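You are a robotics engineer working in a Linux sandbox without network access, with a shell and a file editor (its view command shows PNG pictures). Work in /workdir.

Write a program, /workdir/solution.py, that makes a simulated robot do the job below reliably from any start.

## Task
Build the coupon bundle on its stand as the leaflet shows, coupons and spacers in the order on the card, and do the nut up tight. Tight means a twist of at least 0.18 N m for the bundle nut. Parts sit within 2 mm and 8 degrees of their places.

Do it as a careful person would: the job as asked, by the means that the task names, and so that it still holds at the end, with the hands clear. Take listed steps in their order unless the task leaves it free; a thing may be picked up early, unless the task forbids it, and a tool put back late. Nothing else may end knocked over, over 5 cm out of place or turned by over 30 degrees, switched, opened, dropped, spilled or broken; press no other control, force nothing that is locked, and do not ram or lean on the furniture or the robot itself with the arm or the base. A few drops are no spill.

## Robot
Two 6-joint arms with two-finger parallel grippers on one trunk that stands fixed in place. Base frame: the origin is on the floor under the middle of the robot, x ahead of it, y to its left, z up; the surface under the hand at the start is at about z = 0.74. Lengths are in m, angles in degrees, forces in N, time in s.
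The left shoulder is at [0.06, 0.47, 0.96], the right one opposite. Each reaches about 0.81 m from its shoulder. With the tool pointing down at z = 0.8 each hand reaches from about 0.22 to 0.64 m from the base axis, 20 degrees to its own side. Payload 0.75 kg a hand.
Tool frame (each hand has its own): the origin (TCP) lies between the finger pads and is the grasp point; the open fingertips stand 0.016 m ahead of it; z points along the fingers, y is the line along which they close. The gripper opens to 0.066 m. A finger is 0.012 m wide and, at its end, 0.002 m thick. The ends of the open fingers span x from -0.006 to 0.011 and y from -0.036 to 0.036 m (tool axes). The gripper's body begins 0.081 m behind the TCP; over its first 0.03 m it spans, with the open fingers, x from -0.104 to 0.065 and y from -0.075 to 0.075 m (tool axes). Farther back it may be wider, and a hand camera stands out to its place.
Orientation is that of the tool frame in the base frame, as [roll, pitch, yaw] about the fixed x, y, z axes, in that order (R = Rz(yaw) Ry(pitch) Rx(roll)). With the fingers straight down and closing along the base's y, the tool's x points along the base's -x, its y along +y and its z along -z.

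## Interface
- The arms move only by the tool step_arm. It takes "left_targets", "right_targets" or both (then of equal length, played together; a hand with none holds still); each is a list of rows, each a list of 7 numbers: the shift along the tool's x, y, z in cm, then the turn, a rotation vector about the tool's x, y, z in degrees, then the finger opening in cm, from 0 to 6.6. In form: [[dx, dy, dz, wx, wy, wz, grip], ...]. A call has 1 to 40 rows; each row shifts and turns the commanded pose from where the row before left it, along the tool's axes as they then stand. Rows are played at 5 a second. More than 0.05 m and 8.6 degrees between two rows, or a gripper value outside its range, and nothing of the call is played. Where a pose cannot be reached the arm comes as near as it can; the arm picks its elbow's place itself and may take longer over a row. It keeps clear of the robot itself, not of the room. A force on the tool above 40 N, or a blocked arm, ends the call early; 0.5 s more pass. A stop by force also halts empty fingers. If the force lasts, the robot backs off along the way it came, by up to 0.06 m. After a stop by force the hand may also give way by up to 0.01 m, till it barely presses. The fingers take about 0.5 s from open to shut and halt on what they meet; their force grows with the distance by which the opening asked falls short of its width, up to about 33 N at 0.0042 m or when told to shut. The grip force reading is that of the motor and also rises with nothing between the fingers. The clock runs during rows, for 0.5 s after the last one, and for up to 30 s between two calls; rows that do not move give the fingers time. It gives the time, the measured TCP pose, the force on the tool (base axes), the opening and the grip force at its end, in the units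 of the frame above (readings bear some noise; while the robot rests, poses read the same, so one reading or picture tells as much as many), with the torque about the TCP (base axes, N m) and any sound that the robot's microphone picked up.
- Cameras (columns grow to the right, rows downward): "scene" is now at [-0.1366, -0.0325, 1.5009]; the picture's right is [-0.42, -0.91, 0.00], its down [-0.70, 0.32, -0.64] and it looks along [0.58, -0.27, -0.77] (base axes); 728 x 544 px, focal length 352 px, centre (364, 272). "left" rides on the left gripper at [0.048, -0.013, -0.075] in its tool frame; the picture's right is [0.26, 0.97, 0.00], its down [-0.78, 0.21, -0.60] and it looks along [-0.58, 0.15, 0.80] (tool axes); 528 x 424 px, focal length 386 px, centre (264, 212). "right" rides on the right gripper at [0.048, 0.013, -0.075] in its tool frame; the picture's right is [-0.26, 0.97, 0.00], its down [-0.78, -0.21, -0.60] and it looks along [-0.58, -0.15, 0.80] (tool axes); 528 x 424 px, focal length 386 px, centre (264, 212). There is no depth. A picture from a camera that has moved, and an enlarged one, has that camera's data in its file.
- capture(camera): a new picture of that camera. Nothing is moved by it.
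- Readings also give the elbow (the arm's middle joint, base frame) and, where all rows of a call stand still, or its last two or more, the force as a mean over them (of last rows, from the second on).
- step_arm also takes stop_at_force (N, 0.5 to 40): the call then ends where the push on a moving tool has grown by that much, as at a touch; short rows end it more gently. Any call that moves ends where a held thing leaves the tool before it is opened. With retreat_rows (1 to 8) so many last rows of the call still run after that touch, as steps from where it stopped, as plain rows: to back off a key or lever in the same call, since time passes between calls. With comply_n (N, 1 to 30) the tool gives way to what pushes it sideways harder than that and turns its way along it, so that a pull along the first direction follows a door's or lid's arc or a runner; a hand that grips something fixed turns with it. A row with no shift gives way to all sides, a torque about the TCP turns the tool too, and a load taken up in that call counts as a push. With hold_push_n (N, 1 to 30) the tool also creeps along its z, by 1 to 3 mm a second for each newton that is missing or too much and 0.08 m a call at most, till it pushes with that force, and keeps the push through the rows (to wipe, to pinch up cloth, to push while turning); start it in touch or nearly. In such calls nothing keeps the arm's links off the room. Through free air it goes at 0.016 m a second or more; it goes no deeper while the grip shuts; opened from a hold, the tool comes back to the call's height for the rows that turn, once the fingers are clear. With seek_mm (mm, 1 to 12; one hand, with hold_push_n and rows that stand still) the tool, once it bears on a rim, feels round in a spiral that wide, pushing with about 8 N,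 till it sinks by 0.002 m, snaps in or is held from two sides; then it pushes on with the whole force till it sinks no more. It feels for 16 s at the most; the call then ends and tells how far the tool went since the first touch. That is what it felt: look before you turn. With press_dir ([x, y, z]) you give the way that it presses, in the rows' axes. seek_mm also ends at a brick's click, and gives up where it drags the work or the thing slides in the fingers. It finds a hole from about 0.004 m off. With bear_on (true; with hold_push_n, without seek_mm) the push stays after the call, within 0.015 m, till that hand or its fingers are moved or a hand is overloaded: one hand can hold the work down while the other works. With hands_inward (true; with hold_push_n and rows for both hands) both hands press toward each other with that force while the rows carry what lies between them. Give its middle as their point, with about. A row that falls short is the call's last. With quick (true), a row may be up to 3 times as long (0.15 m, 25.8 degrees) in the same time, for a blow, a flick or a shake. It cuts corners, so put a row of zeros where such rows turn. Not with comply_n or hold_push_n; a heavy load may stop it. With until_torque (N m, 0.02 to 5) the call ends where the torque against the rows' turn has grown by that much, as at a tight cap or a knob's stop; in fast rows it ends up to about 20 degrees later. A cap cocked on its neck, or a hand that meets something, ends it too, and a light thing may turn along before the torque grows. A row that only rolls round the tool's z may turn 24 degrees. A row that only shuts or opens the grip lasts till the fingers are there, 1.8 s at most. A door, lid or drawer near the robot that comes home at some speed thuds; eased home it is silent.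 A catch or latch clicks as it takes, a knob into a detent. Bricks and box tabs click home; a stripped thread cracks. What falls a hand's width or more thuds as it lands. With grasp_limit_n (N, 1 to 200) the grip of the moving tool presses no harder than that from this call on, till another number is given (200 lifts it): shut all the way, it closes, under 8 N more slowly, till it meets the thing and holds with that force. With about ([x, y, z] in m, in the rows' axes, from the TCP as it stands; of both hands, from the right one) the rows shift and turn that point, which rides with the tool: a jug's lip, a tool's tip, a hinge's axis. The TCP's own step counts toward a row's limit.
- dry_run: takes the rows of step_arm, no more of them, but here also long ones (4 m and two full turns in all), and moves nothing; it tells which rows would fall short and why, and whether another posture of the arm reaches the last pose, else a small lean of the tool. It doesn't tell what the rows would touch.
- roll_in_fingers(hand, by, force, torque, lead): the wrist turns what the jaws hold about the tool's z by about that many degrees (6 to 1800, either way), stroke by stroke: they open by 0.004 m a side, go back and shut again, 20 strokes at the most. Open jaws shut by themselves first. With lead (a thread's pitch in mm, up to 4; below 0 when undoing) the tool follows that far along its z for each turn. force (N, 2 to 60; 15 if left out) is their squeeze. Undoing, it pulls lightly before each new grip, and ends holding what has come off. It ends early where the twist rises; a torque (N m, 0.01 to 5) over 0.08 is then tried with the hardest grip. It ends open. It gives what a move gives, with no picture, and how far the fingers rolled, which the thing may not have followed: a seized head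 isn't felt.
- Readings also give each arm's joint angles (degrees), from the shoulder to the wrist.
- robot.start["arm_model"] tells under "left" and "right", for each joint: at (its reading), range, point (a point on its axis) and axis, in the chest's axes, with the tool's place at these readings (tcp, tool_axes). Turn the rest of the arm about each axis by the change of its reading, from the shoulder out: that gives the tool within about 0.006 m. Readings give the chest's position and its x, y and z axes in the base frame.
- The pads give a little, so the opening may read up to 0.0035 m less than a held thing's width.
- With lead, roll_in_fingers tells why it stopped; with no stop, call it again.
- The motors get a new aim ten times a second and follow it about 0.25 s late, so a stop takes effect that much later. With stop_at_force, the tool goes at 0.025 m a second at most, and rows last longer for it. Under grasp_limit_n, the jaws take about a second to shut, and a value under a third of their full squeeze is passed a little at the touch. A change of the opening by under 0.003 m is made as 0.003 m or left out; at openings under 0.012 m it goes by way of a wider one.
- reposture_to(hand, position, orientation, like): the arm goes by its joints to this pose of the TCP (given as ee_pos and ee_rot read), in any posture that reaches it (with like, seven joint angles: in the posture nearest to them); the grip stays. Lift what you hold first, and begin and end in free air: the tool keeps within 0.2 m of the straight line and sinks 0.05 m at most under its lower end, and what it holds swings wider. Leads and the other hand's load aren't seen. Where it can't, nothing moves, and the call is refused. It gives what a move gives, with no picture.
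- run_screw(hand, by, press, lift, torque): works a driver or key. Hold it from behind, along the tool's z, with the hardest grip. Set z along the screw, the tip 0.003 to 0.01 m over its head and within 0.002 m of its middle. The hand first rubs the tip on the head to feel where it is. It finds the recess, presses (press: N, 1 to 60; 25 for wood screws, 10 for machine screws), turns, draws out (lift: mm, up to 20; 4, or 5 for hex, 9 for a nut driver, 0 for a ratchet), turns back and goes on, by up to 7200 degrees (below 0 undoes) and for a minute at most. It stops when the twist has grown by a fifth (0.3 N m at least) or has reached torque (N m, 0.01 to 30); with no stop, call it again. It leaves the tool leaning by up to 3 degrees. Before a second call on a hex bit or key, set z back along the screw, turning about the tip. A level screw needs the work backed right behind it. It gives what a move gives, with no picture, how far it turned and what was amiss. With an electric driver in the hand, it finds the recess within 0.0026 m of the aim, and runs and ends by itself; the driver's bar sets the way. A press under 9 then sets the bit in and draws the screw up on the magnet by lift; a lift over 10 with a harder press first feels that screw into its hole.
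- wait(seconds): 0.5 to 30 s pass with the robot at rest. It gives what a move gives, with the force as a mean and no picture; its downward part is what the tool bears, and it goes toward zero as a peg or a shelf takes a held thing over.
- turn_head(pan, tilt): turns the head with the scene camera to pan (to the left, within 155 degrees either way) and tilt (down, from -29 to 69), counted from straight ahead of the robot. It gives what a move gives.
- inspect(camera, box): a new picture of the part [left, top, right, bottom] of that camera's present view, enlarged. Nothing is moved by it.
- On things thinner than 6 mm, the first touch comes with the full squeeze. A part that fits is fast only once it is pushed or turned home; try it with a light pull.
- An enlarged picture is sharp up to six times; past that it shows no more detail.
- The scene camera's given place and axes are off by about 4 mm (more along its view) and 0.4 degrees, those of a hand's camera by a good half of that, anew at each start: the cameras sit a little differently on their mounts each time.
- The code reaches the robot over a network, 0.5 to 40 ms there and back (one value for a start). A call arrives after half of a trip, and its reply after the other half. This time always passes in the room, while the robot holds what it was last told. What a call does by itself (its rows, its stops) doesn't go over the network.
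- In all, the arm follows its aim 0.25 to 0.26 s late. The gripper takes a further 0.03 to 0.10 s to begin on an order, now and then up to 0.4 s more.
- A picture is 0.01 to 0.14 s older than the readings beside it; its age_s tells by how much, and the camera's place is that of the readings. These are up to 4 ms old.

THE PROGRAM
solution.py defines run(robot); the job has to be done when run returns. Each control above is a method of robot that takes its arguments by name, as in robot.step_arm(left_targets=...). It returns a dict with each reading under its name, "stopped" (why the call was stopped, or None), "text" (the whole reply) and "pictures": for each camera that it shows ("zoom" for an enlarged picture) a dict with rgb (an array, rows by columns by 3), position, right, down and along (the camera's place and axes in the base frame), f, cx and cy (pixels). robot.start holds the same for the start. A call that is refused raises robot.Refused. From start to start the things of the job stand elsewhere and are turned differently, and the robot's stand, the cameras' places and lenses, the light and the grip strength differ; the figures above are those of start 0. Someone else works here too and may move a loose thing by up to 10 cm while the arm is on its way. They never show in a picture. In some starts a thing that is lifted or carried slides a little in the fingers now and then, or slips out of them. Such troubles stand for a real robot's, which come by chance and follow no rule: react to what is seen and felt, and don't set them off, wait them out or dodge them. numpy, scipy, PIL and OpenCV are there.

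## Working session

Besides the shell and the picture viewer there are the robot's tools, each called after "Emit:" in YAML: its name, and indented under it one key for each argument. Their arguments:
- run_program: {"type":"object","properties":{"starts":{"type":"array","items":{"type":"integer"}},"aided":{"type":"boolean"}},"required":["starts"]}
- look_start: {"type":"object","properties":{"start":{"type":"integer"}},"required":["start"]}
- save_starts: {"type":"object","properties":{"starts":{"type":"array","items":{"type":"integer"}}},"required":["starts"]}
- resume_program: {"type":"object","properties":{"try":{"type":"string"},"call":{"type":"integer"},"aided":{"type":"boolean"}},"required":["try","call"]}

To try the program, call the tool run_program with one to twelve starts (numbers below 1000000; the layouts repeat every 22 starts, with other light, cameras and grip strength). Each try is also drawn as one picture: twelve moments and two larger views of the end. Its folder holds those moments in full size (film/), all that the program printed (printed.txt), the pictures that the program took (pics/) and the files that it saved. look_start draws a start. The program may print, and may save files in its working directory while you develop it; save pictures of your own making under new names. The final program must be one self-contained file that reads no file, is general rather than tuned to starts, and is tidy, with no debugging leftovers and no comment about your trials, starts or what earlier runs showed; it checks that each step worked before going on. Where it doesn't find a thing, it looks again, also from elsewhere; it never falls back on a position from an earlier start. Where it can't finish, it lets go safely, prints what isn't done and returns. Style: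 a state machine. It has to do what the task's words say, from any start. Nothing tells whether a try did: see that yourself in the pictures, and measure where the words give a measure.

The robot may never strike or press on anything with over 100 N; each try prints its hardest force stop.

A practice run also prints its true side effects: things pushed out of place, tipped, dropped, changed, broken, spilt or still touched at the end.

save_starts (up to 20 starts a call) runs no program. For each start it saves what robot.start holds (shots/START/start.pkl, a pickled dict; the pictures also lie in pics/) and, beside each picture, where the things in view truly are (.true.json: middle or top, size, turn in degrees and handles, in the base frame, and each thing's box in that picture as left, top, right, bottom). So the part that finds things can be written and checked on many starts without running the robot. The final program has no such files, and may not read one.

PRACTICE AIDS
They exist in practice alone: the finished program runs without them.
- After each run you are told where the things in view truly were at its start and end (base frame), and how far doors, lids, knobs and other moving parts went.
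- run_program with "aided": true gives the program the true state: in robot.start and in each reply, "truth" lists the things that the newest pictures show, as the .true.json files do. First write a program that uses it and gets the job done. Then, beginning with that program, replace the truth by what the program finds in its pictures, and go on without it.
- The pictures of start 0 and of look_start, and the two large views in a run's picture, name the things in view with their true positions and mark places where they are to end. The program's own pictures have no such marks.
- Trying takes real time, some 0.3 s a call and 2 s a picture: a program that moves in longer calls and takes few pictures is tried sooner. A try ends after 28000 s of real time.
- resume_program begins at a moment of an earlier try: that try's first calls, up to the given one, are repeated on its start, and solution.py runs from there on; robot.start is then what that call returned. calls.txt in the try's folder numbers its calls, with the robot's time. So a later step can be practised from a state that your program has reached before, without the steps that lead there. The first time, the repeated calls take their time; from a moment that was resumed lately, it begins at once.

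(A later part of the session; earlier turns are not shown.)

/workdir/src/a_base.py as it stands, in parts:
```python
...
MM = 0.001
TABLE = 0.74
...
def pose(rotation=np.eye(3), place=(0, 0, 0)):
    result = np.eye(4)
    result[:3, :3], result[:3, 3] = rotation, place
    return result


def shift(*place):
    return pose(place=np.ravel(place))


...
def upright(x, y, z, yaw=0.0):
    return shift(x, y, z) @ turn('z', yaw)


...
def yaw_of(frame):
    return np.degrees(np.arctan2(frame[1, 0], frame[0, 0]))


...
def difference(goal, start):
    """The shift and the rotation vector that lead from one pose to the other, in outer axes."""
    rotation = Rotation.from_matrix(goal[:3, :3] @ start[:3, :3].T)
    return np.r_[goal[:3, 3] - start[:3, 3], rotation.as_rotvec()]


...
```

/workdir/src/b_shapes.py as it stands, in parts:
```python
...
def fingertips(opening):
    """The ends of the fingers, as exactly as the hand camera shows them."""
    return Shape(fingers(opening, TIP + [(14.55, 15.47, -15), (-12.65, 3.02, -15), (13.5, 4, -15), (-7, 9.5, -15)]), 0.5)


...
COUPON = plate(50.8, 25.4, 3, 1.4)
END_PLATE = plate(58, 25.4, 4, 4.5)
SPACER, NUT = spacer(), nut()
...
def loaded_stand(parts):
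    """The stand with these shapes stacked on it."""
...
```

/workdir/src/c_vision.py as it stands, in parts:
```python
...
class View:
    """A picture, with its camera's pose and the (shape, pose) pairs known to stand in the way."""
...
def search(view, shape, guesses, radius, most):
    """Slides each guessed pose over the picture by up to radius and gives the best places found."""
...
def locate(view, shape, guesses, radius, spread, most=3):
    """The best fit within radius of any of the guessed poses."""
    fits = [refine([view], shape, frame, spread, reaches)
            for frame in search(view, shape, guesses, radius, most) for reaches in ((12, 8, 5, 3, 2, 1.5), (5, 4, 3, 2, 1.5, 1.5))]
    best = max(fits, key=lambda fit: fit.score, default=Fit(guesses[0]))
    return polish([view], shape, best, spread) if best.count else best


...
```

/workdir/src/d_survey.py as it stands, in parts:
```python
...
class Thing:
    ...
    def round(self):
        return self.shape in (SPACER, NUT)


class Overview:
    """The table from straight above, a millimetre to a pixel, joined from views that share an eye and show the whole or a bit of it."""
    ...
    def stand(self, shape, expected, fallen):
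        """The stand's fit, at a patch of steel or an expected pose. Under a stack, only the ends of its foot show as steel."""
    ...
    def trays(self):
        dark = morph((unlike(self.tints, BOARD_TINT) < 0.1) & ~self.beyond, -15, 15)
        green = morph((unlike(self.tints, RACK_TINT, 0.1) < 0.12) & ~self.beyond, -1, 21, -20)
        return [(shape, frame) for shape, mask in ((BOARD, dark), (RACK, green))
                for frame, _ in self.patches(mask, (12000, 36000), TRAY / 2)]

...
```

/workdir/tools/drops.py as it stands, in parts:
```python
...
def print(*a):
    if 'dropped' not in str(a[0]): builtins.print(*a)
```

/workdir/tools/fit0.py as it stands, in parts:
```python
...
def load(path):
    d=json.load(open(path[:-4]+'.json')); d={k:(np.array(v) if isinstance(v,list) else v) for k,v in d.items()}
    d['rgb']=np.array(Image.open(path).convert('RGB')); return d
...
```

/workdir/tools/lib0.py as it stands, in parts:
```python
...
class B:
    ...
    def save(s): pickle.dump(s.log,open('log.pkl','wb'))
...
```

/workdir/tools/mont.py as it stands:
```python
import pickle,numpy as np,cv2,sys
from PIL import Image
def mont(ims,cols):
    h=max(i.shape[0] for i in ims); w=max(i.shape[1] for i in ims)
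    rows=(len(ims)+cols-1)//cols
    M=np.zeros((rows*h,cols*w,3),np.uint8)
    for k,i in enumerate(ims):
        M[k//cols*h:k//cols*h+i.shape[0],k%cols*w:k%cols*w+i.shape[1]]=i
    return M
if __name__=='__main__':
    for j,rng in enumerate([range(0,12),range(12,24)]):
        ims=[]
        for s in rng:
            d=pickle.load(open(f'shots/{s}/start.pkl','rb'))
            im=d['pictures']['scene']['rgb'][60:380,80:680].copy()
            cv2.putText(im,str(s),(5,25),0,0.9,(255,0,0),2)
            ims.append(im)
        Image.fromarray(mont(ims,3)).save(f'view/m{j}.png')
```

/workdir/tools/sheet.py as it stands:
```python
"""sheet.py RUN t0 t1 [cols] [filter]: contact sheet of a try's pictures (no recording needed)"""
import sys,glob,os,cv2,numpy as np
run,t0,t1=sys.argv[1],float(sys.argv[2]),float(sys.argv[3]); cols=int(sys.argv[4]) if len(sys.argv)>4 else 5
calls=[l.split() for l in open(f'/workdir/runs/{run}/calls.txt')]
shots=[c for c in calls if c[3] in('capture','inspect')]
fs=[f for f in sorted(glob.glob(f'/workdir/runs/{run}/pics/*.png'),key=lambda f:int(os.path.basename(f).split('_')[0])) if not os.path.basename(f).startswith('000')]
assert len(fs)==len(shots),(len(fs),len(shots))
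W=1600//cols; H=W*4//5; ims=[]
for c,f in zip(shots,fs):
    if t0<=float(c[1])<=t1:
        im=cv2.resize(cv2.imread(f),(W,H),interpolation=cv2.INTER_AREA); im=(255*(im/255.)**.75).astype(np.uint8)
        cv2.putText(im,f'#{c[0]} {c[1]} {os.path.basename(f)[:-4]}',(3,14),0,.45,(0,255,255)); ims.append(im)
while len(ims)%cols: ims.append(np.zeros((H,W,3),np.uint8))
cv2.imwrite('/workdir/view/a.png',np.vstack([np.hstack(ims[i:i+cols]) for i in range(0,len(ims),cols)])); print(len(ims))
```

View /workdir/view/a.png

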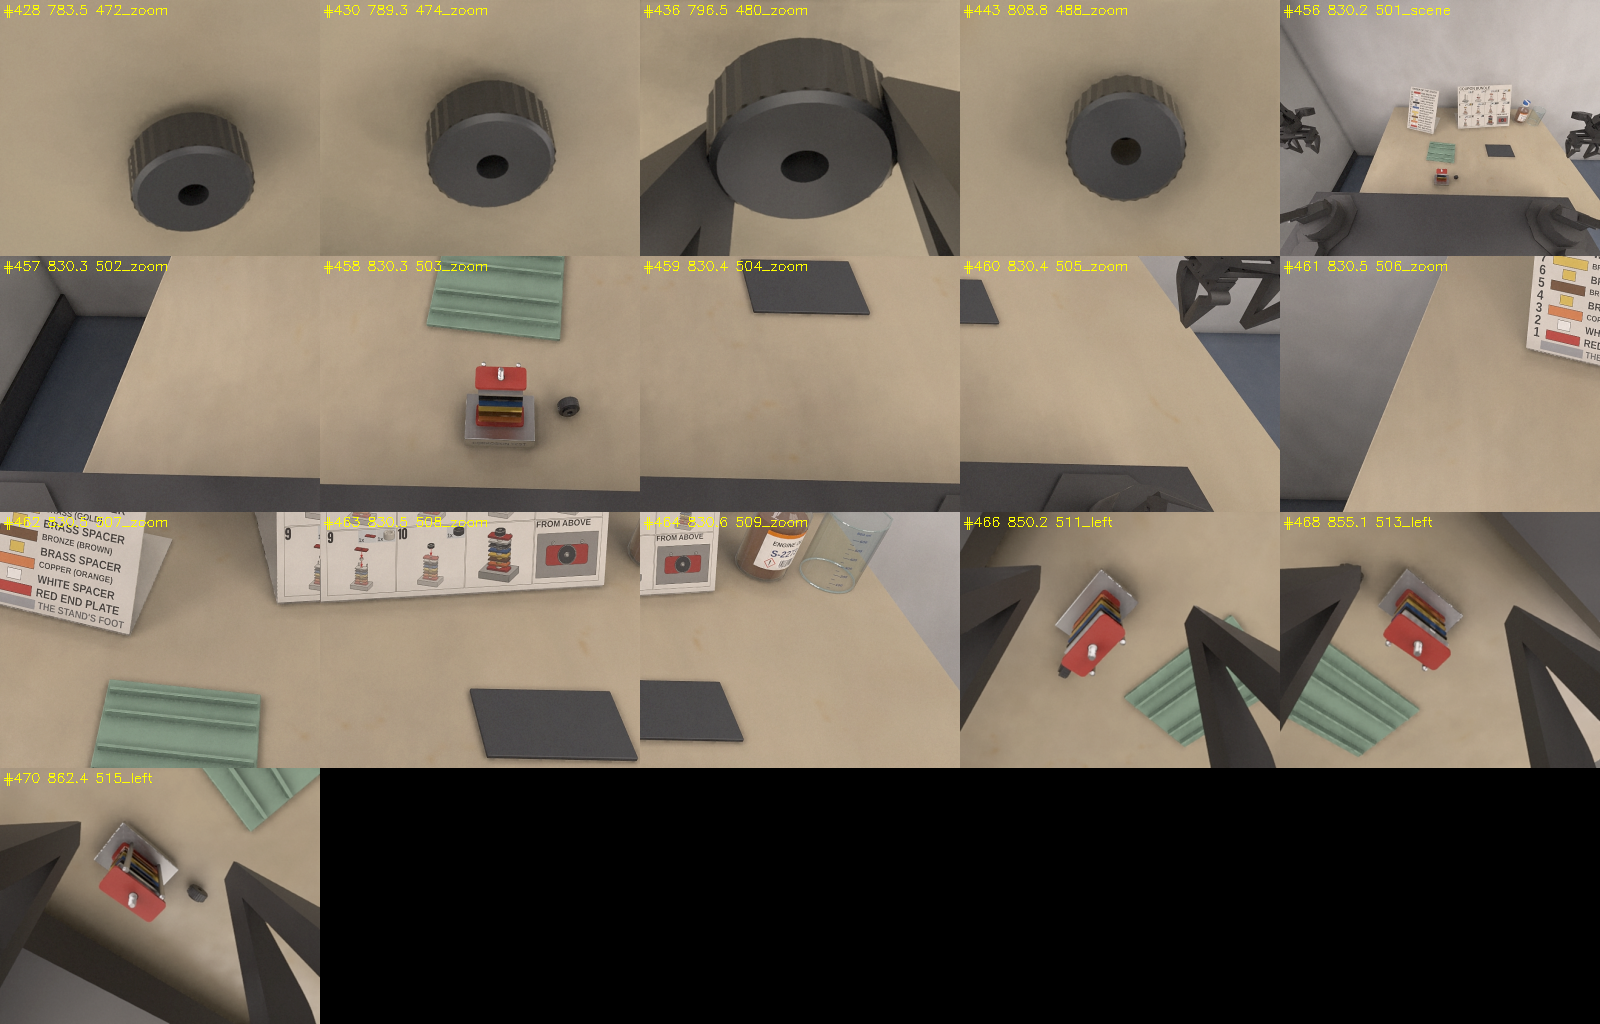

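```bash
cd /workdir; cat tools/dev.py | head -40; cat runs/040_start310/pics/503_zoom.json; cat > tools/norec.py <<'E'
"""library: pictures of a try without a recording"""
import sys,glob,os,json,pickle
exec(''.join(open(f).read() for f in sorted(glob.glob('/workdir/src/[a-y]_*.py'))))
from PIL import Image
np.set_printoptions(suppress=True, linewidth=200, precision=3)
def shots_of(run):
    calls=[l.split() for l in open(f'/workdir/runs/{run}/calls.txt')]
    shots=[c for c in calls if c[3] in('capture','inspect')]
    fs=[f for f in sorted(glob.glob(f'/workdir/runs/{run}/pics/*.png'),key=lambda f:int(os.path.basename(f).split('_')[0])) if not os.path.basename(f).startswith('000')]
    return {int(c[0]):f for c,f in zip(shots,fs)}
def pic(f):
    return {**json.load(open(f[:-4]+'.json')),'rgb':np.array(Image.open(f).convert('RGB'))}
E

```

```text
import sys,glob,pickle,json,time,os
sys.path.insert(0,'/workdir/tools')
for f in sorted(glob.glob('/workdir/src/[a-y]_*.py')): exec(compile(open(f).read(),f,'exec'))
from mont import mont
from PIL import Image
np.set_printoptions(suppress=True,linewidth=200,precision=3)
def loadpic(path):
    d=json.load(open(path[:-4]+'.json')); d['rgb']=np.array(Image.open(path).convert('RGB')); return d
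def runpics(run):
    log=[l for l in pickle.load(open(f'/workdir/runs/{run}/log.pkl','rb')) if l['pics']]
    fs=[f for f in sorted(glob.glob(f'/workdir/runs/{run}/pics/*.png')) if not os.path.basename(f).startswith('000')]
    assert len(fs)==len(log),(len(fs),len(log))
    for f,l in zip(fs,log): l['file']=f
    return log
def readpose(st,h): return pose(Rotation.from_euler('xyz',st[h+'_ee_rot'],degrees=True).as_matrix(),st[h+'_ee_pos'])
def overlay(view,items,scale=1,text='',crop=None,gamma=0.8):
    im=(255*(view.rgb/255.)**gamma).astype(np.uint8)
    im=cv2.resize(im,None,fx=scale,fy=scale,interpolation=cv2.INTER_CUBIC if scale>=1 else cv2.INTER_AREA).copy()
    for shape,fr in items:
        P,U,N=view.edges(shape,fr)
        if len(U)==0: continue
        o,c=view.match(U,N,1.5)
        for u,k in zip(U,c*(abs(o)<0.8)):
            cv2.circle(im,tuple(np.round(((u+0.5)*scale-0.5)*16).astype(int)),12,(0,255,0) if k>0.5 else (255,0,0),-1,cv2.LINE_AA,4)
    if crop is not None:
        u,v,r=[int(c*scale) for c in crop]; im=cv2.copyMakeBorder(im,r,r,r,r,cv2.BORDER_CONSTANT)[max(v,0):max(v,0)+2*r,max(u,0):max(u,0)+2*r].copy()
    for i,t in enumerate(text.split('\n')): cv2.putText(im,t,(3,12+13*i),0,0.42,(255,255,0))
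    return im
def show(ims,cols,name='a'): Image.fromarray(mont(ims,cols)).save(f'/workdir/view/{name}.png')
{"position": [-0.1232, 0.0014, 1.5111], "right": [0.0164, -0.9999, 0.0], "down": [-0.6814, -0.0112, -0.7318], "along": [0.7317, 0.012, -0.6815], "f": 1533.0, "cx": 392.4, "cy": -174.7, "age_s": 0.026}
```

```bash
cd /workdir; cat > tools/t_310.py <<'E'
exec(open('/workdir/tools/norec.py').read())
S=shots_of('040_start310')
bundle=loaded_stand((END_PLATE,)+(SPACER,COUPON)*6+(SPACER,END_PLATE))
ims=[]
for first in (457,501,549,600,640,682,724,766,808):
    ov=Overview([View(pic(S[k])) for k in range(first,first+8)],whole=True)
    fit=ov.stand(bundle,[upright(.294,0,TABLE,-90)],False)
    hidden=ov.hidden([(bundle,fit.pose)]); trays=ov.trays()
    parts=ov.parts(trays,hidden)
    print(first,'stand',fit.pose[:2,3],round(yaw_of(fit.pose)),round(fit.score,2),[(p.name,p.pose[:3,3],p.doubtful) for p in parts])
    im=np.uint8(np.clip(ov.oddness*600,0,255)); im=cv2.cvtColor(im,cv2.COLOR_GRAY2RGB); im[hidden,0]=160
    ims.append(im[560:960,:300])
Image.fromarray(np.vstack([np.hstack(ims[:5]),np.hstack(ims[4:])])).save('/workdir/view/a.png')
E
python3 tools/t_310.py
```

```text
457 stand [ 0.286 -0.001] -91 0.64 [('grey spacer', array([ 0.305, -0.085,  0.74 ]), np.True_), ('white spacer', array([ 0.746, -0.715,  0.74 ]), np.True_)]
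501 stand [0.289 0.109] -92 0.63 [('grey spacer', array([ 0.305, -0.086,  0.74 ]), np.True_), ('white spacer', array([ 0.747, -0.715,  0.74 ]), np.True_)]
549 stand [0.287 0.001] -91 0.65 [('grey spacer', array([ 0.305, -0.085,  0.74 ]), np.True_), ('white spacer', array([ 0.746, -0.715,  0.74 ]), np.True_)]
600 stand [0.288 0.002] -91 0.66 [('grey spacer', array([ 0.306, -0.085,  0.74 ]), np.True_), ('white spacer', array([ 0.747, -0.715,  0.74 ]), np.True_)]
640 stand [0.288 0.002] -91 0.66 [('grey spacer', array([ 0.306, -0.085,  0.74 ]), np.True_), ('white spacer', array([ 0.747, -0.715,  0.74 ]), np.True_)]
682 stand [0.287 0.001] -91 0.64 [('grey spacer', array([ 0.305, -0.085,  0.74 ]), np.True_), ('white spacer', array([ 0.747, -0.715,  0.74 ]), np.True_)]
724 stand [0.288 0.002] -91 0.65 [('grey spacer', array([ 0.306, -0.085,  0.74 ]), np.True_), ('white spacer', array([ 0.747, -0.715,  0.74 ]), np.True_)]
766 stand [0.288 0.002] -91 0.66 [('grey spacer', array([ 0.306, -0.085,  0.74 ]), np.True_), ('white spacer', array([ 0.747, -0.715,  0.74 ]), np.True_)]
808 stand [0.287 0.001] -91 0.64 [('nut', array([ 0.305, -0.086,  0.74 ]), np.True_), ('white spacer', array([ 0.746, -0.715,  0.74 ]), np.True_)]
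```

View /workdir/view/a.png

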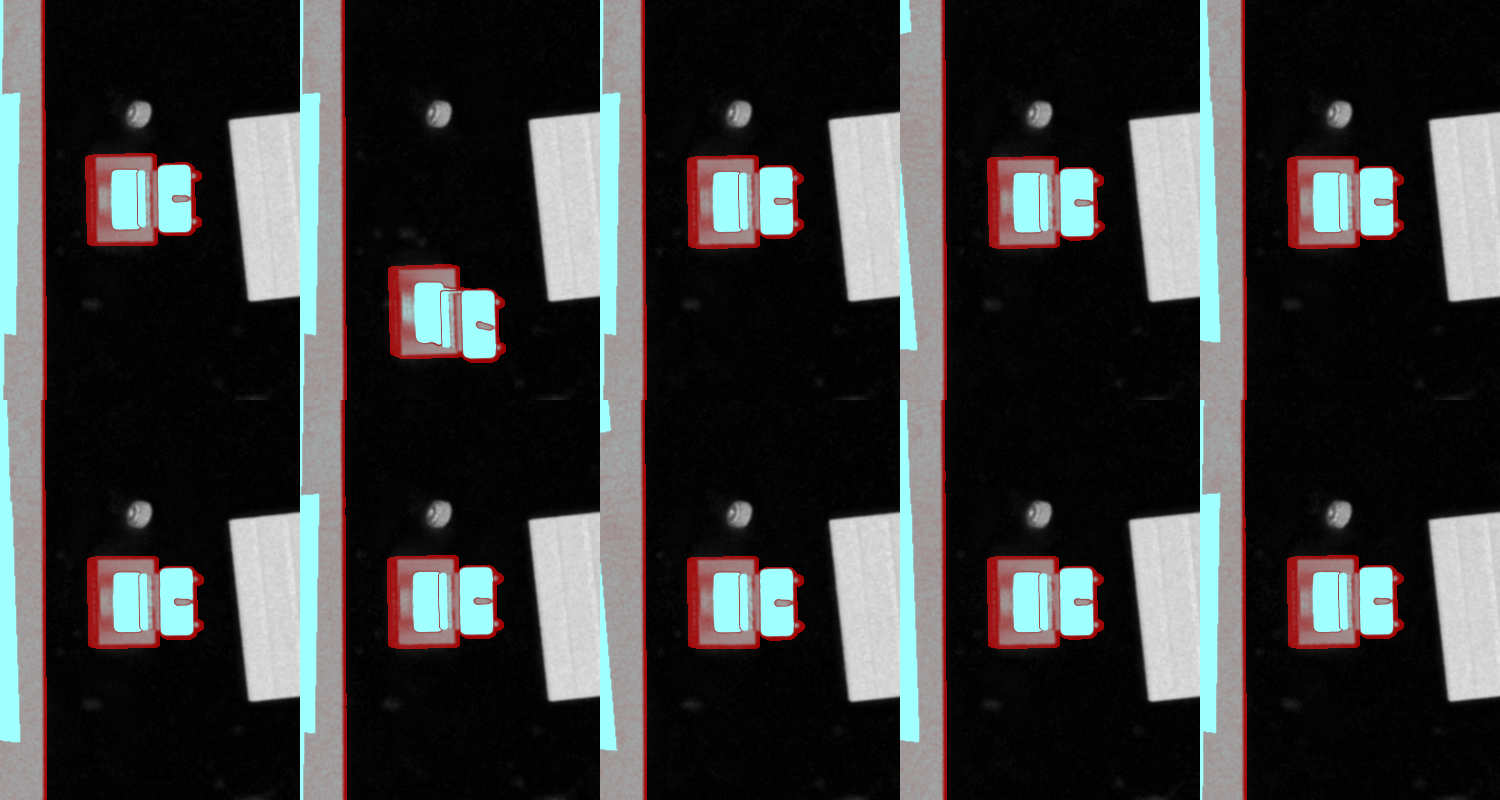

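```bash
cd /workdir; grep -n -E "turn_head|reposture" runs/040_start304/calls.txt | head -40 | awk '{printf "%s ", $0; if (NR%5==0) print ""}'; echo;  python3 tools/sheet.py 040_start310 1785 1820 3; cp view/a.png view/b.png
```

```text
3:3 2.0 s reposture_to 5:5 6.5 s reposture_to 7:7 10.1 s turn_head 10:10 11.2 s turn_head 58:58 128.6 s turn_head 
367:367 663.6 s turn_head 461:461 841.4 s turn_head 505:505 940.7 s turn_head 552:552 1051.9 s turn_head 599:599 1163.9 s turn_head 
676:676 1392.8 s turn_head 733:733 1577.0 s turn_head 779:779 1685.2 s turn_head 821:821 1777.6 s turn_head 867:867 1885.3 s turn_head 
909:909 1982.1 s turn_head 
3
```

View /workdir/view/b.png

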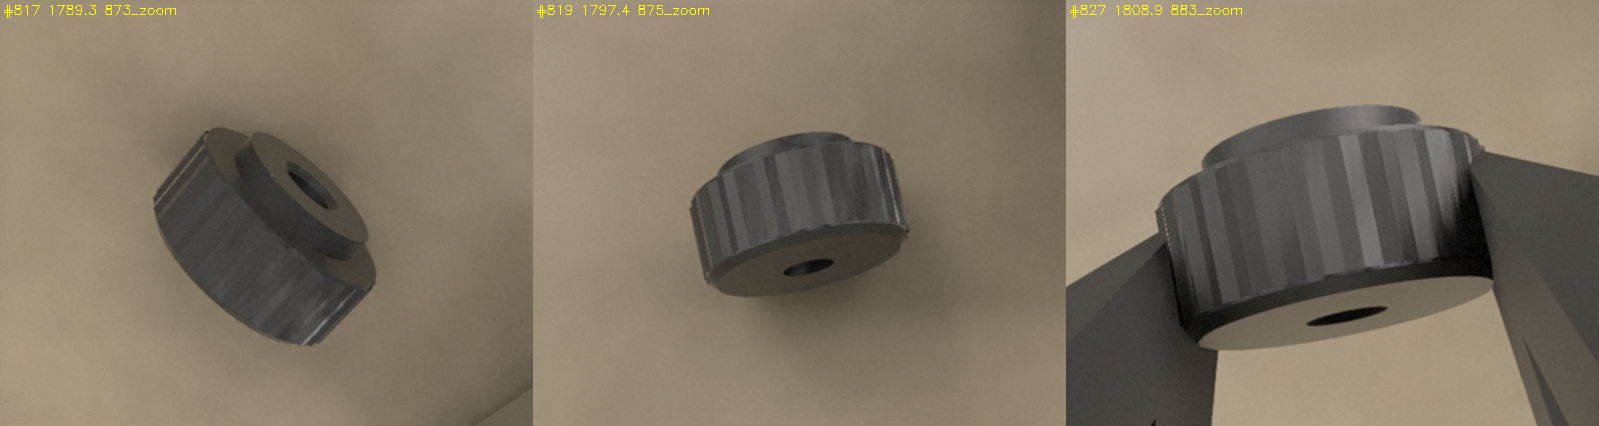

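```bash
cd /workdir; sed -n 345,462p runs/040_start304/calls.txt | awk '{printf "%s %s %s | ", $1,$2,substr($4,1,7); if (NR%9==0) print ""}'; python3 tools/sheet.py 040_start304 625 842 6
```

```text
345 621.5 step_ar | 346 623.3 step_ar | 347 624.6 step_ar | 348 626.9 step_ar | 349 626.9 inspect | 350 627.2 inspect | 351 631.3 step_ar | 352 632.2 step_ar | 353 634.0 step_ar | 
354 635.3 step_ar | 355 637.6 step_ar | 356 637.6 inspect | 357 638.0 inspect | 358 641.9 step_ar | 359 643.2 step_ar | 360 645.0 step_ar | 361 646.3 step_ar | 362 652.3 step_ar | 
363 654.2 step_ar | 364 656.2 step_ar | 365 658.0 step_ar | 366 662.6 step_ar | 367 663.6 turn_he | 368 663.6 capture | 369 663.7 inspect | 370 663.7 inspect | 371 663.7 inspect | 
372 663.8 inspect | 373 663.8 inspect | 374 663.8 inspect | 375 663.9 inspect | 376 663.9 inspect | 377 683.1 step_ar | 378 683.1 inspect | 379 685.5 step_ar | 380 686.5 step_ar | 
381 687.5 step_ar | 382 688.4 step_ar | 383 690.1 step_ar | 384 691.0 step_ar | 385 691.9 step_ar | 386 693.0 step_ar | 387 694.3 step_ar | 388 695.2 step_ar | 389 699.8 step_ar | 
390 699.8 inspect | 391 700.1 inspect | 392 703.5 step_ar | 393 704.4 step_ar | 394 706.1 step_ar | 395 708.0 step_ar | 396 709.7 step_ar | 397 710.6 step_ar | 398 712.7 step_ar | 
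399 714.4 step_ar | 400 714.4 inspect | 401 721.3 step_ar | 402 721.3 inspect | 403 723.8 step_ar | 404 724.7 step_ar | 405 725.6 step_ar | 406 726.5 step_ar | 407 727.4 step_ar | 
408 728.3 step_ar | 409 729.7 step_ar | 410 730.8 step_ar | 411 732.1 step_ar | 412 733.2 step_ar | 413 739.6 step_ar | 414 739.6 inspect | 415 740.0 inspect | 416 743.7 step_ar | 
417 745.0 step_ar | 418 745.9 step_ar | 419 746.8 step_ar | 420 747.7 step_ar | 421 748.6 step_ar | 422 749.5 step_ar | 423 751.4 step_ar | 424 753.4 step_ar | 425 754.3 step_ar | 
426 756.7 step_ar | 427 758.8 step_ar | 428 760.5 step_ar | 429 760.6 inspect | 430 765.4 step_ar | 431 765.4 inspect | 432 771.0 step_ar | 433 771.0 inspect | 434 777.5 step_ar | 
435 778.6 step_ar | 436 779.5 step_ar | 437 780.4 step_ar | 438 782.7 step_ar | 439 787.7 step_ar | 440 788.8 step_ar | 441 790.5 step_ar | 442 792.2 step_ar | 443 792.2 inspect | 
444 797.7 step_ar | 445 797.7 inspect | 446 803.2 step_ar | 447 803.2 inspect | 448 810.1 step_ar | 449 811.2 step_ar | 450 813.3 step_ar | 451 818.4 step_ar | 452 819.5 step_ar | 
453 821.2 step_ar | 454 823.0 step_ar | 455 823.0 inspect | 456 828.2 step_ar | 457 828.2 inspect | 458 833.8 step_ar | 459 833.9 inspect | 460 840.4 step_ar | 461 841.4 turn_he | 
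462 841.4 capture | 42
```

View /workdir/view/a.png

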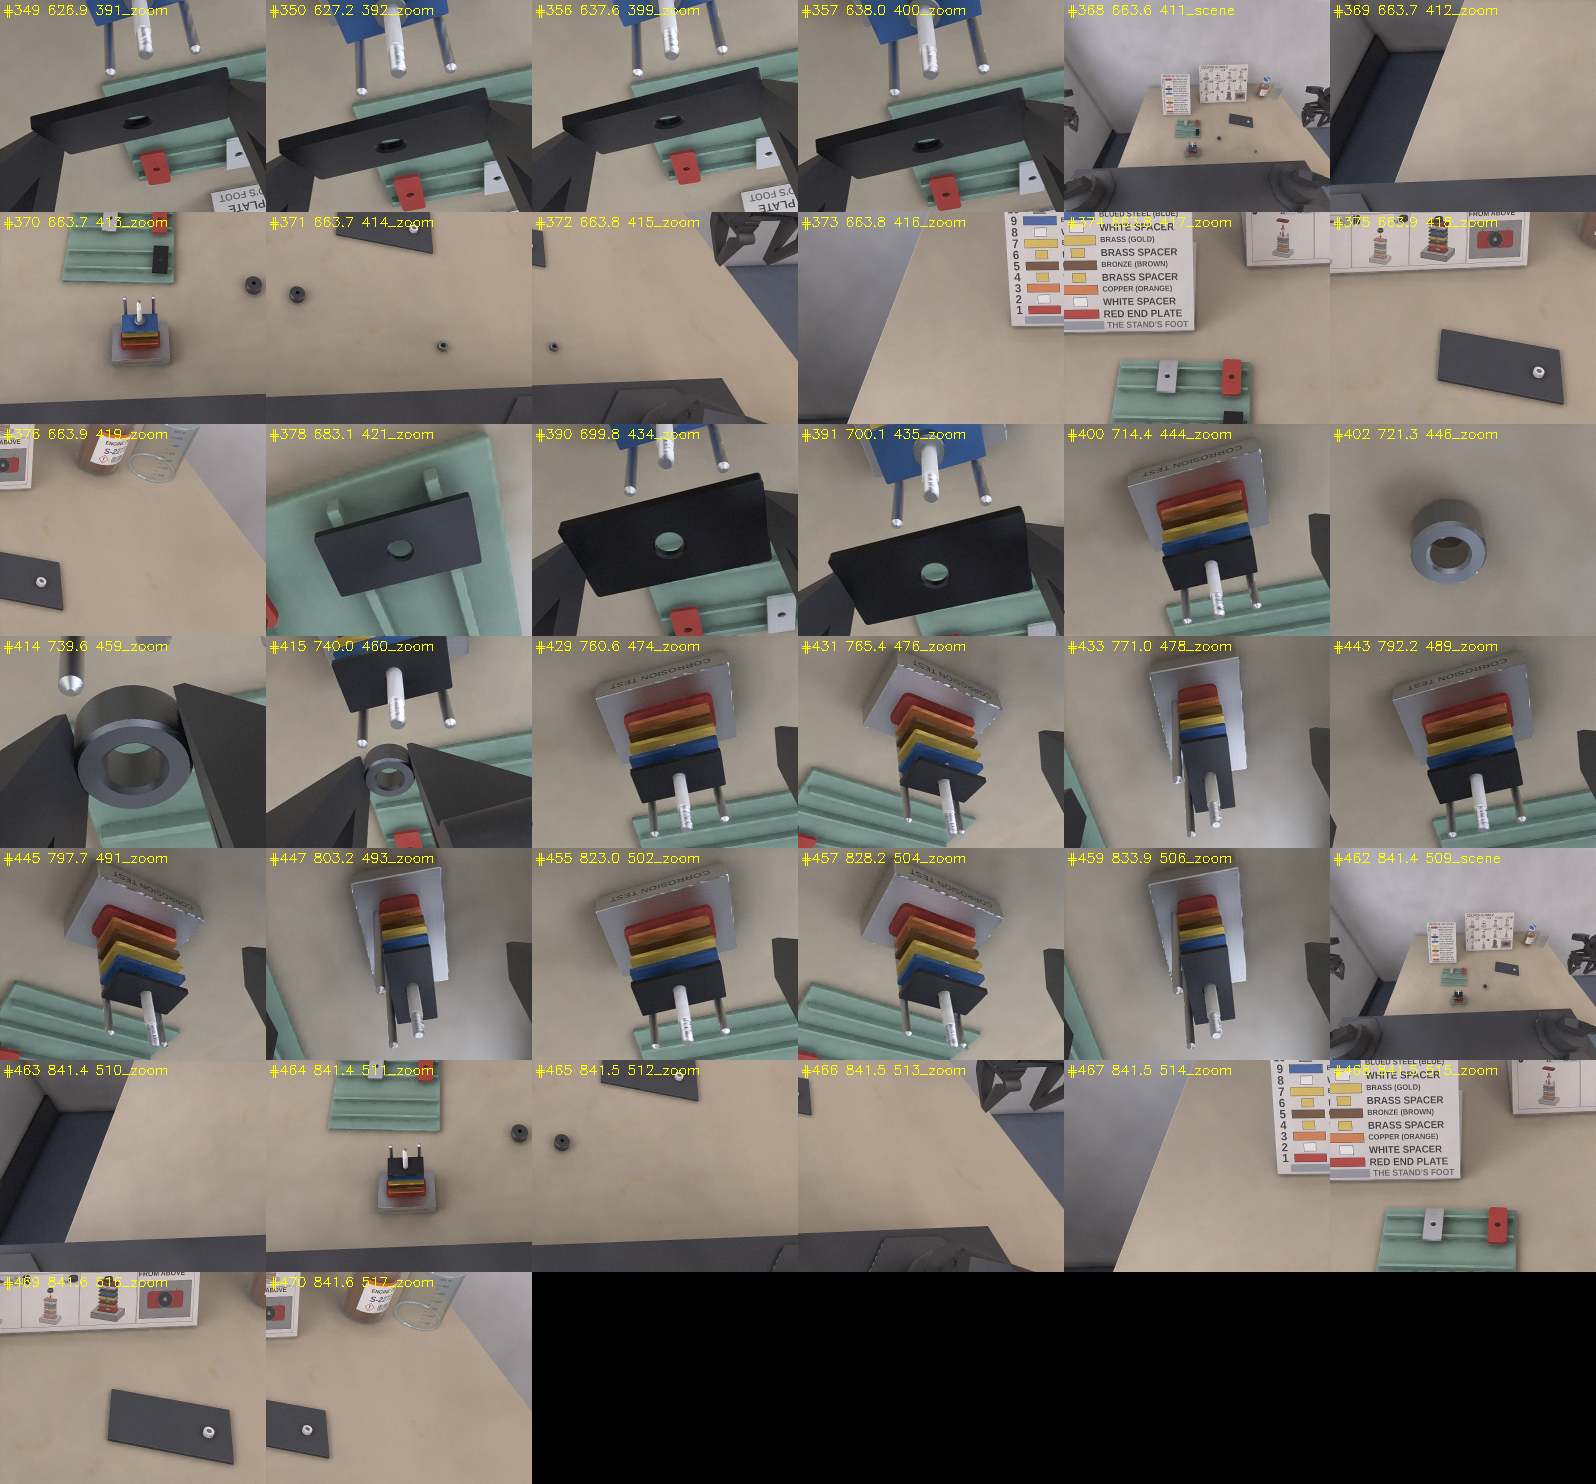

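```bash
cd /workdir; sed -n 58,345p runs/040_start304/calls.txt | awk '{printf "%s:%s%s ", $1,int($2),($4=="step_arm"?"":"*"); if (NR%24==0) print ""}'; python3 tools/sheet.py 040_start304 520 630 5
```

```text
58:128* 59:128* 60:128* 61:128* 62:128* 63:128* 64:128* 65:128* 66:128* 67:128* 68:141 69:141* 70:144 71:145 72:146 73:147 74:149 75:154 76:154* 77:154* 78:157 79:158 80:159 81:159 
82:160 83:162 84:164 85:167 86:169 87:172 88:174 89:174* 90:179 91:183 92:183* 93:186 94:187 95:188 96:188 97:190 98:191 99:192 100:193 101:194 102:195 103:200 104:200* 105:201* 
106:203 107:204 108:205 109:207 110:209 111:211 112:212 113:214 114:216 115:216* 116:221 117:225 118:225* 119:228 120:229 121:230 122:231 123:232 124:234 125:235 126:240 127:240* 128:240* 129:243 
130:245 131:246 132:247 133:249 134:252 135:253 136:256 137:258 138:258* 139:263 140:267 141:267* 142:269 143:271 144:272 145:273 146:274 147:280 148:280* 149:281* 150:284 151:285 152:286 153:287 
154:288 155:289 156:290 157:292 158:293 159:296 160:297 161:299 162:301 163:301* 164:306 165:311 166:311* 167:313 168:314 169:315 170:316 171:317 172:319 173:324 174:324* 175:324* 176:327 177:329 
178:330 179:330 180:332 181:334 182:337 183:338 184:340 185:342 186:342* 187:348 188:352 189:352* 190:354 191:355 192:356 193:358 194:359 195:361 196:368 197:368* 198:368* 199:371 200:372 201:374 
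202:376 203:377 204:379 205:381 206:382 207:384 208:386 209:388 210:390 211:390* 212:396 213:400 214:400* 215:402 216:403 217:404 218:406 219:407 220:409 221:409 222:414 223:414* 224:415* 225:418 
226:419 227:420 228:422 229:424 230:426 231:427 232:430 233:432 234:432* 235:437 236:441 237:441* 238:444 239:445 240:446 241:447 242:449 243:450 244:451 245:459 246:459* 247:459* 248:463 249:464 
250:465 251:467 252:469 253:470 254:473 255:474 256:474* 257:480 258:485 259:485* 260:487 261:488 262:490 263:491 264:491 265:493 266:494 267:495 268:501 269:501* 270:501* 271:505 272:506 273:507 
274:508 275:509 276:510 277:511 278:513 279:514 280:515 281:517 282:518 283:521 284:522 285:522* 286:529 287:532 288:532* 289:535 290:535 291:536 292:537 293:539 294:540 295:541 296:542 297:543 
298:549 299:549* 300:549* 301:553 302:554 303:556 304:557 305:558 306:558* 307:559* 308:563 309:564 310:565 311:566 312:568 313:570 314:571 315:573 316:574 317:576 318:578 319:578* 320:585 321:585* 
322:588 323:589 324:590 325:592 326:593 327:594 328:599 329:599* 330:600* 331:604 332:605 333:606 334:607 335:608 336:608 337:610 338:611 339:614 340:614* 341:614* 342:618 343:619 344:620 345:621 
15
```

View /workdir/view/a.png

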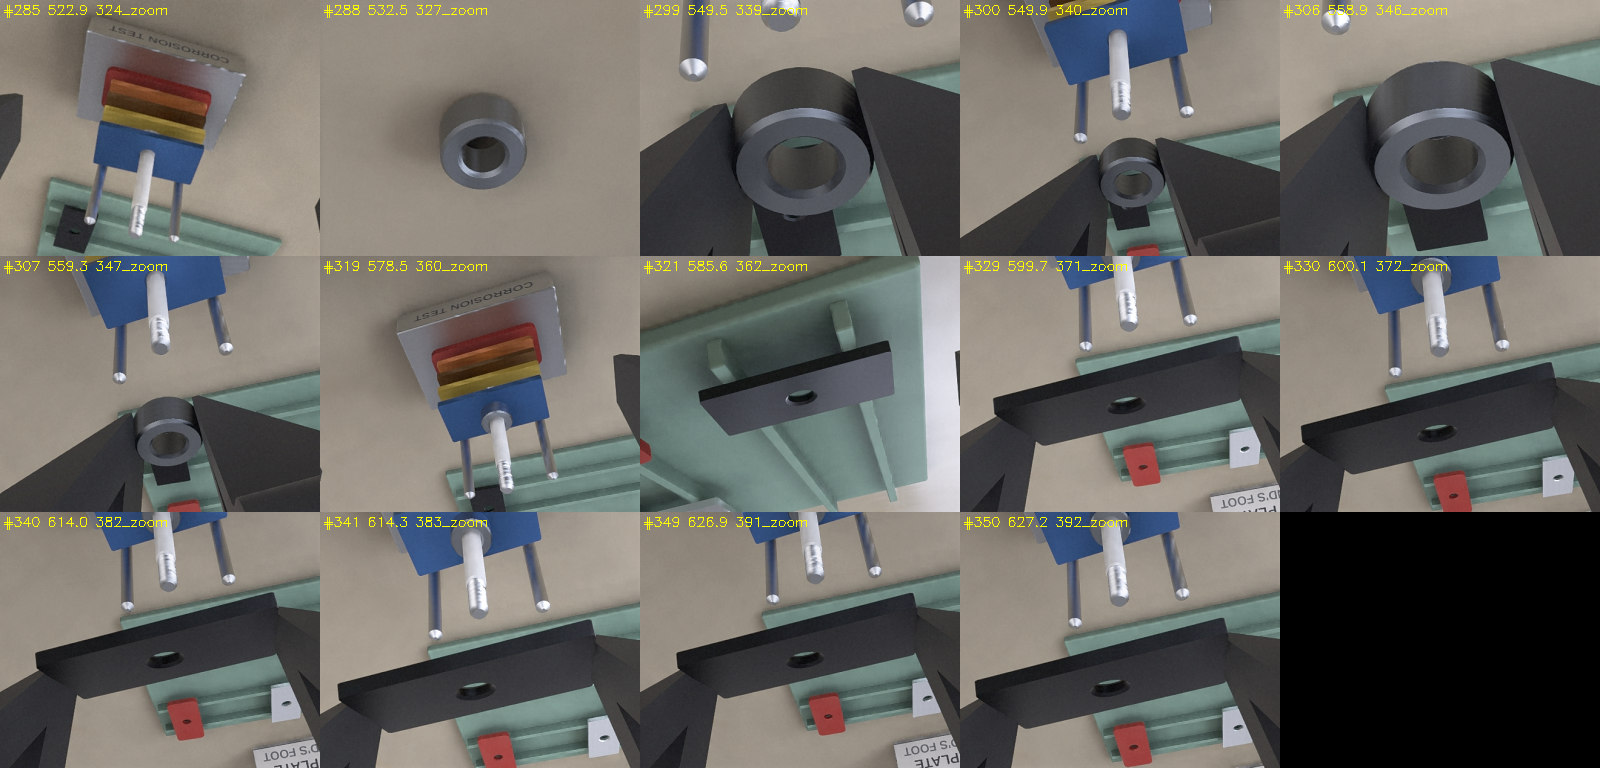

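```bash
cd /workdir; cat > tools/t_thread.py <<'E'
import glob,re,numpy as np,collections
rows=[]
for f in sorted(glob.glob('/workdir/runs/03[027]_start*/notes.txt')):
    L=open(f).read().splitlines(); part=None
    for i,l in enumerate(L):
        w=l.split()
        if len(w)>2 and w[2]=='examine': part=l
        if len(w)==3 and w[2]=='thread':
            try:
                s=L[i+1]; h=L[i+2]; nxt=L[i+3].split()[2]
                ok,n=re.search(r'settle \w+ (\w+) (\d+)',s).groups(); e=np.array(re.search(r'\[(.*)\]',s).group(1).split(),float); hh=np.array(re.search(r'\[(.*)\]',h).group(1).split(),float)
                lean=int(re.search(r'lean (-?\d+)',part).group(1))
                rows.append((f.split('/')[3],'spacer' if 'spacer' in part else 'nut' if 'nut' in part else 'plate',lean,ok,int(n),e,hh,nxt))
            except Exception as x: pass
print(len(rows))
c=collections.Counter((r[1],r[2],r[7]) for r in rows)
for k in sorted(c): print(k,c[k])
print(collections.Counter((r[3],r[7]) for r in rows))
for r in rows:
    if r[7]=='align' or np.hypot(*r[5][:2])>1.8 or np.hypot(*r[6][:2])>3: print(*r)
E
python3 tools/t_thread.py | cut -c1-170
```

```text
594
('nut', 0, 'align') 6
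('nut', 0, 'start_nut') 33
('plate', -20, 'align') 1
('plate', -20, 'lower') 7
('plate', -10, 'lower') 8
('plate', 0, 'lower') 1
('plate', 10, 'align') 11
('plate', 10, 'lower') 231
('plate', 20, 'align') 1
('plate', 20, 'lower') 12
('plate', 30, 'align') 8
('plate', 30, 'lower') 11
('plate', 40, 'align') 3
('plate', 40, 'lower') 5
('spacer', 14, 'align') 8
('spacer', 14, 'lower') 181
('spacer', 20, 'align') 1
('spacer', 20, 'lower') 12
('spacer', 27, 'align') 2
('spacer', 27, 'lower') 21
('spacer', 34, 'align') 4
('spacer', 34, 'lower') 13
('spacer', 41, 'align') 1
('spacer', 41, 'lower') 12
('spacer', 47, 'lower') 1
Counter({('True', 'lower'): 499, ('True', 'align'): 41, ('True', 'start_nut'): 31, ('False', 'lower'): 16, ('False', 'align'): 5, ('False', 'start_nut'): 2})
030_start101 spacer 27 True 1 [-0.5 -0.2 -0.5] [ 7.000e-01  1.900e+00  1.156e+02  4.000e-01 -3.000e-01  1.000e-01] align
030_start101 nut 0 False 5 [ 0.9 -0.6  0.3] [ 9.000e-01  1.400e+00  1.152e+02  2.000e-01 -3.000e-01 -1.000e-01] align
030_start55 plate 10 True 0 [ 0.1 -0.5 -0.8] [  1.   -1.6 115.3  -0.3  -0.2  -0.2] align
030_start55 plate 10 True 0 [ 0.3 -0.7 -0.6] [ 4.000e-01 -1.200e+00  1.149e+02 -1.000e-01 -1.000e-01  0.000e+00] align
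030_start63 spacer 14 True 4 [ 0.7 -0.1 -0.2] [  1.1   1.7 114.7   0.2  -0.4   0.4] align
030_start63 plate 10 True 2 [ 0.3  0.1 -0.8] [  1.1  -0.9 113.9  -0.   -0.2   0.2] align
030_start65 nut 0 False 5 [-1.   1.3 -0.5] [ 2.000e-01 -8.000e-01  1.157e+02 -1.000e-01  0.000e+00  0.000e+00] align
030_start65 nut 0 True 4 [-0.1 -0.1  0.5] [ 9.000e-01 -4.000e-01  1.152e+02 -5.000e-01  1.000e-01  0.000e+00] align
030_start66 plate 30 True 2 [-0.3  0.6 -0.3] [  0.8   1.9 116.    0.2  -0.2  -0. ] align
030_start66 plate 30 True 0 [0.1 0.6 0.5] [ 4.000e-01  1.600e+00  1.162e+02  3.000e-01 -4.000e-01  1.000e-01] align
030_start70 plate 10 True 0 [ 0.5 -0.6 -0.4] [ 3.000e-01 -1.500e+00  1.152e+02 -5.000e-01 -1.000e-01  1.000e-01] align
030_start70 plate 10 True 2 [0.2 0.2 1.1] [ 4.000e-01 -1.600e+00  1.164e+02 -3.000e-01 -1.000e-01 -0.000e+00] align
030_start85 spacer 14 True 0 [-0.2 -0.5 -0.3] [ 1.100e+00  1.700e+00  1.149e+02  2.000e-01 -1.000e-01  2.000e-01] align
030_start87 spacer 14 True 0 [-0.1  0.3 -0.7] [  1.3   1.5 114.4   0.3  -0.3  -0.4] align
030_start88 spacer 14 True 0 [-0.7 -0.   1.1] [ 1.10e+00  5.00e-01  1.15e+02  3.00e-01 -1.00e-01 -1.00e-01] align
030_start88 plate 10 False 5 [-0.4 -1.3 -0.4] [ -0.4  -1.5 116.4  -0.2  -0.3  -0. ] align
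030_start88 spacer 14 True 0 [ 0.6  0.5 -0.3] [ 1.100e+00  1.600e+00  1.146e+02  3.000e-01 -4.000e-01 -1.000e-01] align
030_start92 plate 10 True 1 [ 0.7 -0.3 -0.8] [  0.4  -1.3 116.3  -0.3  -0.2   0.2] align
030_start92 spacer 14 True 3 [-0.3 -0.6 -0.7] [  0.8   1.8 114.8   0.3  -0.3   0. ] align
032_start220 plate 10 False 5 [ 1.3 -0.5  0.6] [ 6.000e-01 -9.000e-01  1.146e+02 -3.000e-01 -1.000e-01  3.000e-01] align
032_start220 plate 10 True 3 [ 0.5 -0.1 -1.1] [ 1.000e+00 -1.500e+00  1.159e+02 -1.000e-01 -1.000e-01  3.000e-01] align
032_start222 plate 20 True 0 [ 0.4 -0.1  0.2] [-6.00e-01 -1.50e+00  1.17e+02 -0.00e+00 -3.00e-01  1.00e-01] align
032_start222 plate 10 True 0 [ 0.2  0.  -1.8] [  0.5   0.8 116.8   0.4  -0.3   0. ] align
032_start222 plate 40 True 1 [-0.3  0.2 -1.2] [ 8.00e-01  7.00e-01  1.15e+02  6.00e-01 -4.00e-01 -1.00e-01] align
032_start223 spacer 34 True 5 [-0.3  0.1  0.1] [  1.3  -1.9 115.4  -0.4  -0.5   0. ] align
032_start223 plate 10 False 5 [ 1.2 -3.1  3.3] [ 1.000e-01  5.000e-01  1.082e+02  2.000e-01 -2.000e-01 -1.000e-01] lower
032_start224 spacer 34 True 1 [-0.7 -0.4 -0.3] [ 1.400e+00 -3.000e-01  1.139e+02 -3.000e-01 -3.000e-01  1.000e-01] align
032_start224 spacer 34 True 0 [ 0.1 -0.5 -0.5] [  0.8  -1.1 114.4  -0.5  -0.5  -0. ] align
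032_start224 spacer 34 True 1 [0.6 0.3 0.6] [  3.3  -1.7 116.   -0.5  -1.    0. ] align
032_start229 plate 40 True 3 [-0.3 -0.  -0.6] [ -0.7   1.  116.4   0.6  -0.4  -0. ] align
032_start229 plate 40 True 2 [-0.7  0.2 -0.7] [ -0.    1.3 116.6   0.8  -0.3   0.2] align
032_start230 spacer 27 True 0 [ 0.4  0.1 -1.5] [  1.5   1.1 115.3   0.2  -0.6  -0.2] align
032_start230 nut 0 True 2 [-0.1  0.7  1.8] [  0.3   1.2 114.8   0.3  -0.2  -0.2] align
032_start230 nut 0 True 1 [ 0.1  0.3 -0.3] [5.000e-01 6.000e-01 1.147e+02 2.000e-01 0.000e+00 1.000e-01] align
032_start231 spacer 20 True 1 [ 0.5  0.5 -1.7] [  0.7  -1.  115.9  -0.4  -0.3   0.2] align
032_start231 spacer 41 True 2 [ 0.2 -0.  -0.4] [  0.5  -1.1 114.7  -0.9  -0.4   0.3] align
032_start231 nut 0 True 1 [ 0.2 -0.3  1.4] [  0.5  -1.  114.9  -0.4  -0.2  -0.2] align
037_start232 plate 10 True 0 [-0.3  0.2 -1. ] [-1.000e-01 -1.400e+00  1.166e+02 -2.000e-01 -1.000e-01  1.000e-01] align
037_start232 spacer 41 False 5 [-0.1  1.8  0.7] [-1.200e+00 -6.000e-01  1.097e+02  1.000e-01 -2.000e-01  3.000e-01] lower
037_start232 spacer 14 False 5 [ 0.3 -2.1 -2. ] [-7.000e-01 -1.000e-01  1.093e+02  3.000e-01  0.000e+00 -2.000e-01] lower
037_start234 spacer 14 True 5 [ 0.1 -0.6  0.2] [  0.    1.2 113.3  -0.   -0.   -0. ] align
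037_start234 nut 0 False 5 [1.4 1.2 3.4] [-8.000e-01  2.000e-01  1.075e+02 -1.000e-01  1.000e-01  2.000e-01] start_nut
037_start235 spacer 14 True 1 [ 0.4 -0.2 -1.5] [ 7.000e-01 -1.200e+00  1.146e+02  0.000e+00  1.000e-01  1.000e-01] align
037_start238 plate 30 True 1 [ 0.5 -0.5  0.5] [  1.6  -2.8 117.8  -0.8  -0.6  -0.3] align
037_start238 plate -20 True 3 [-0.4 -0.2 -0.4] [  0.9  -1.6 114.7  -0.2   0.   -0.2] align
037_start239 plate 30 True 1 [-0.1 -0.3 -1.5] [-1.00e+00 -1.40e+00  1.17e+02 -3.00e-01 -3.00e-01 -1.00e-01] align
037_start239 plate 30 False 5 [-0.1 -0.3  2.2] [  0.2  -1.2 117.1  -0.2  -0.6  -0. ] align
037_start239 plate 30 True 2 [ 0.7  0.1 -0.3] [  2.3  -2.1 119.   -0.5  -0.9  -0.4] align
037_start240 plate 30 True 1 [ 0.5 -0.1 -0.3] [ 1.400e+00  1.100e+00  1.182e+02  6.000e-01 -7.000e-01 -1.000e-01] align
037_start240 plate 30 True 1 [ 0.  -0.8 -0.8] [ 2.000e+00  9.000e-01  1.182e+02  5.000e-01 -9.000e-01 -1.000e-01] align
```

```bash
cd /workdir; cat > tools/t_304.py <<'E'
exec(open('/workdir/tools/norec.py').read())
import ast
NOM={}
def nominal(side):
    s=1 if side=='left' else -1
    return pose(Rotation.from_matrix(np.array([[0.26*s,0.97,0],[-0.78,0.21*s,-0.6],[-0.58,0.15*s,0.8]]).T).as_matrix(),(0.048,-0.013*s,-0.075))
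for run in sorted(glob.glob('/workdir/runs/040_start*')):
    S=shots_of(os.path.basename(run)); out=[]
    for k,side in zip(sorted(S)[:2],('left','right')):
        view,shape=View(pic(S[k]),nominal(side)),fingertips(0.0659)
        guesses=[shift(-view.eye/norm(view.eye)*d*MM) for d in range(-9,12,3)]
        fit=locate(view,shape,guesses,0.008,(6,6,8,0.3,0.3,0.3),5)
        out+=[side,round(fit.score,2),(difference(fit.pose,np.eye(4))*np.repeat([1000,57.3],3)).round(1)]
    print(run[-3:],*out)
E
python3 tools/t_304.py
```

```text
300 left 0.7 [ 0.7  0.1  2.4  0.2 -0.3  0.3] right 0.73 [-0.8  2.7 -0.2 -0.4 -0.1 -0.1]
301 left 0.77 [-0.4 -1.2 -4.   0.4 -0.4  0.1] right 0.71 [ 1.3 -0.2 -0.7  0.  -0.3 -0.2]
302 left 0.68 [ 1.5 -1.1  1.1  0.2  0.1  0.1] right 0.69 [ 0.2 -2.8  3.  -0.1 -0.2 -0.1]
303 left 0.74 [-1.7  0.2 -1.6  0.1 -0.1  0.1] right 0.71 [ 0.3  1.  -2.4 -0.2 -0.1 -0.1]
304 left 0.72 [-1.2 -0.5 -1.9  0.3 -0.1 -0.2] right 0.73 [ 0.  -1.4 -0.2 -0.3 -0.  -0.1]
305 left 0.72 [-2.   0.7 -0.   0.2 -0.4 -0. ] right 0.74 [ 2.3  0.3 -2.4 -0.2 -0.1 -0.1]
306 left 0.69 [-1.4  0.2  2.7  0.3 -0.1 -0. ] right 0.63 [-1.3  1.8  1.2 -0.2 -0.2 -0.1]
307 left 0.7 [-1.6  1.7  0.7  0.2  0.   0.1] right 0.7 [ 1.8 -0.1 -1.  -0.4 -0.  -0.1]
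308 left 0.68 [-1.8  1.   2.1  0.2 -0.  -0.1] right 0.71 [ 0.2  0.3 -0.6 -0.3 -0.1  0. ]
309 left 0.7 [-0.4 -0.1 -0.   0.4 -0.2  0.2] right 0.73 [ 0.2  2.5 -2.  -0.2 -0.1 -0.1]
310 left 0.68 [ 0.8 -2.2 -0.2 -0.   0.1  0.3] right 0.72 [ 0.9 -0.9 -0.9 -0.5 -0.3  0.1]
311 left 0.72 [ 1.2 -0.6 -2.4  0.1 -0.2  0.1] right 0.75 [ 0.1  2.  -2.1 -0.4 -0.1 -0. ]
```

```bash
cd /workdir; cat > solution.py <<'E'
import numpy as np, pickle
def run(robot):
    out=[]
    def tell(tag,r):
        print(tag,{k:r[k] for k in r if k.startswith('right_') and 'elbow' not in k},r.get('stopped'))
    def truth(r):
        for t in r.get('truth',[]):
            if 'steel spacer' in t['name'] or 'stand' in t['name']: print({k:v for k,v in t.items() if k not in('box','handles')})
    print(robot.start.get('text','')[:300])
    tell('start',robot.start)
    r=robot.capture(camera='right'); truth(r); out.append(r)
    r=robot.inspect(camera='right',box=[150,130,370,307]); out.append(r)
    r=robot.capture(camera='scene'); truth(r); out.append(r)
    pickle.dump((dict(robot.start),out),open('look.pkl','wb'))
E
```

```text
(no output)
```

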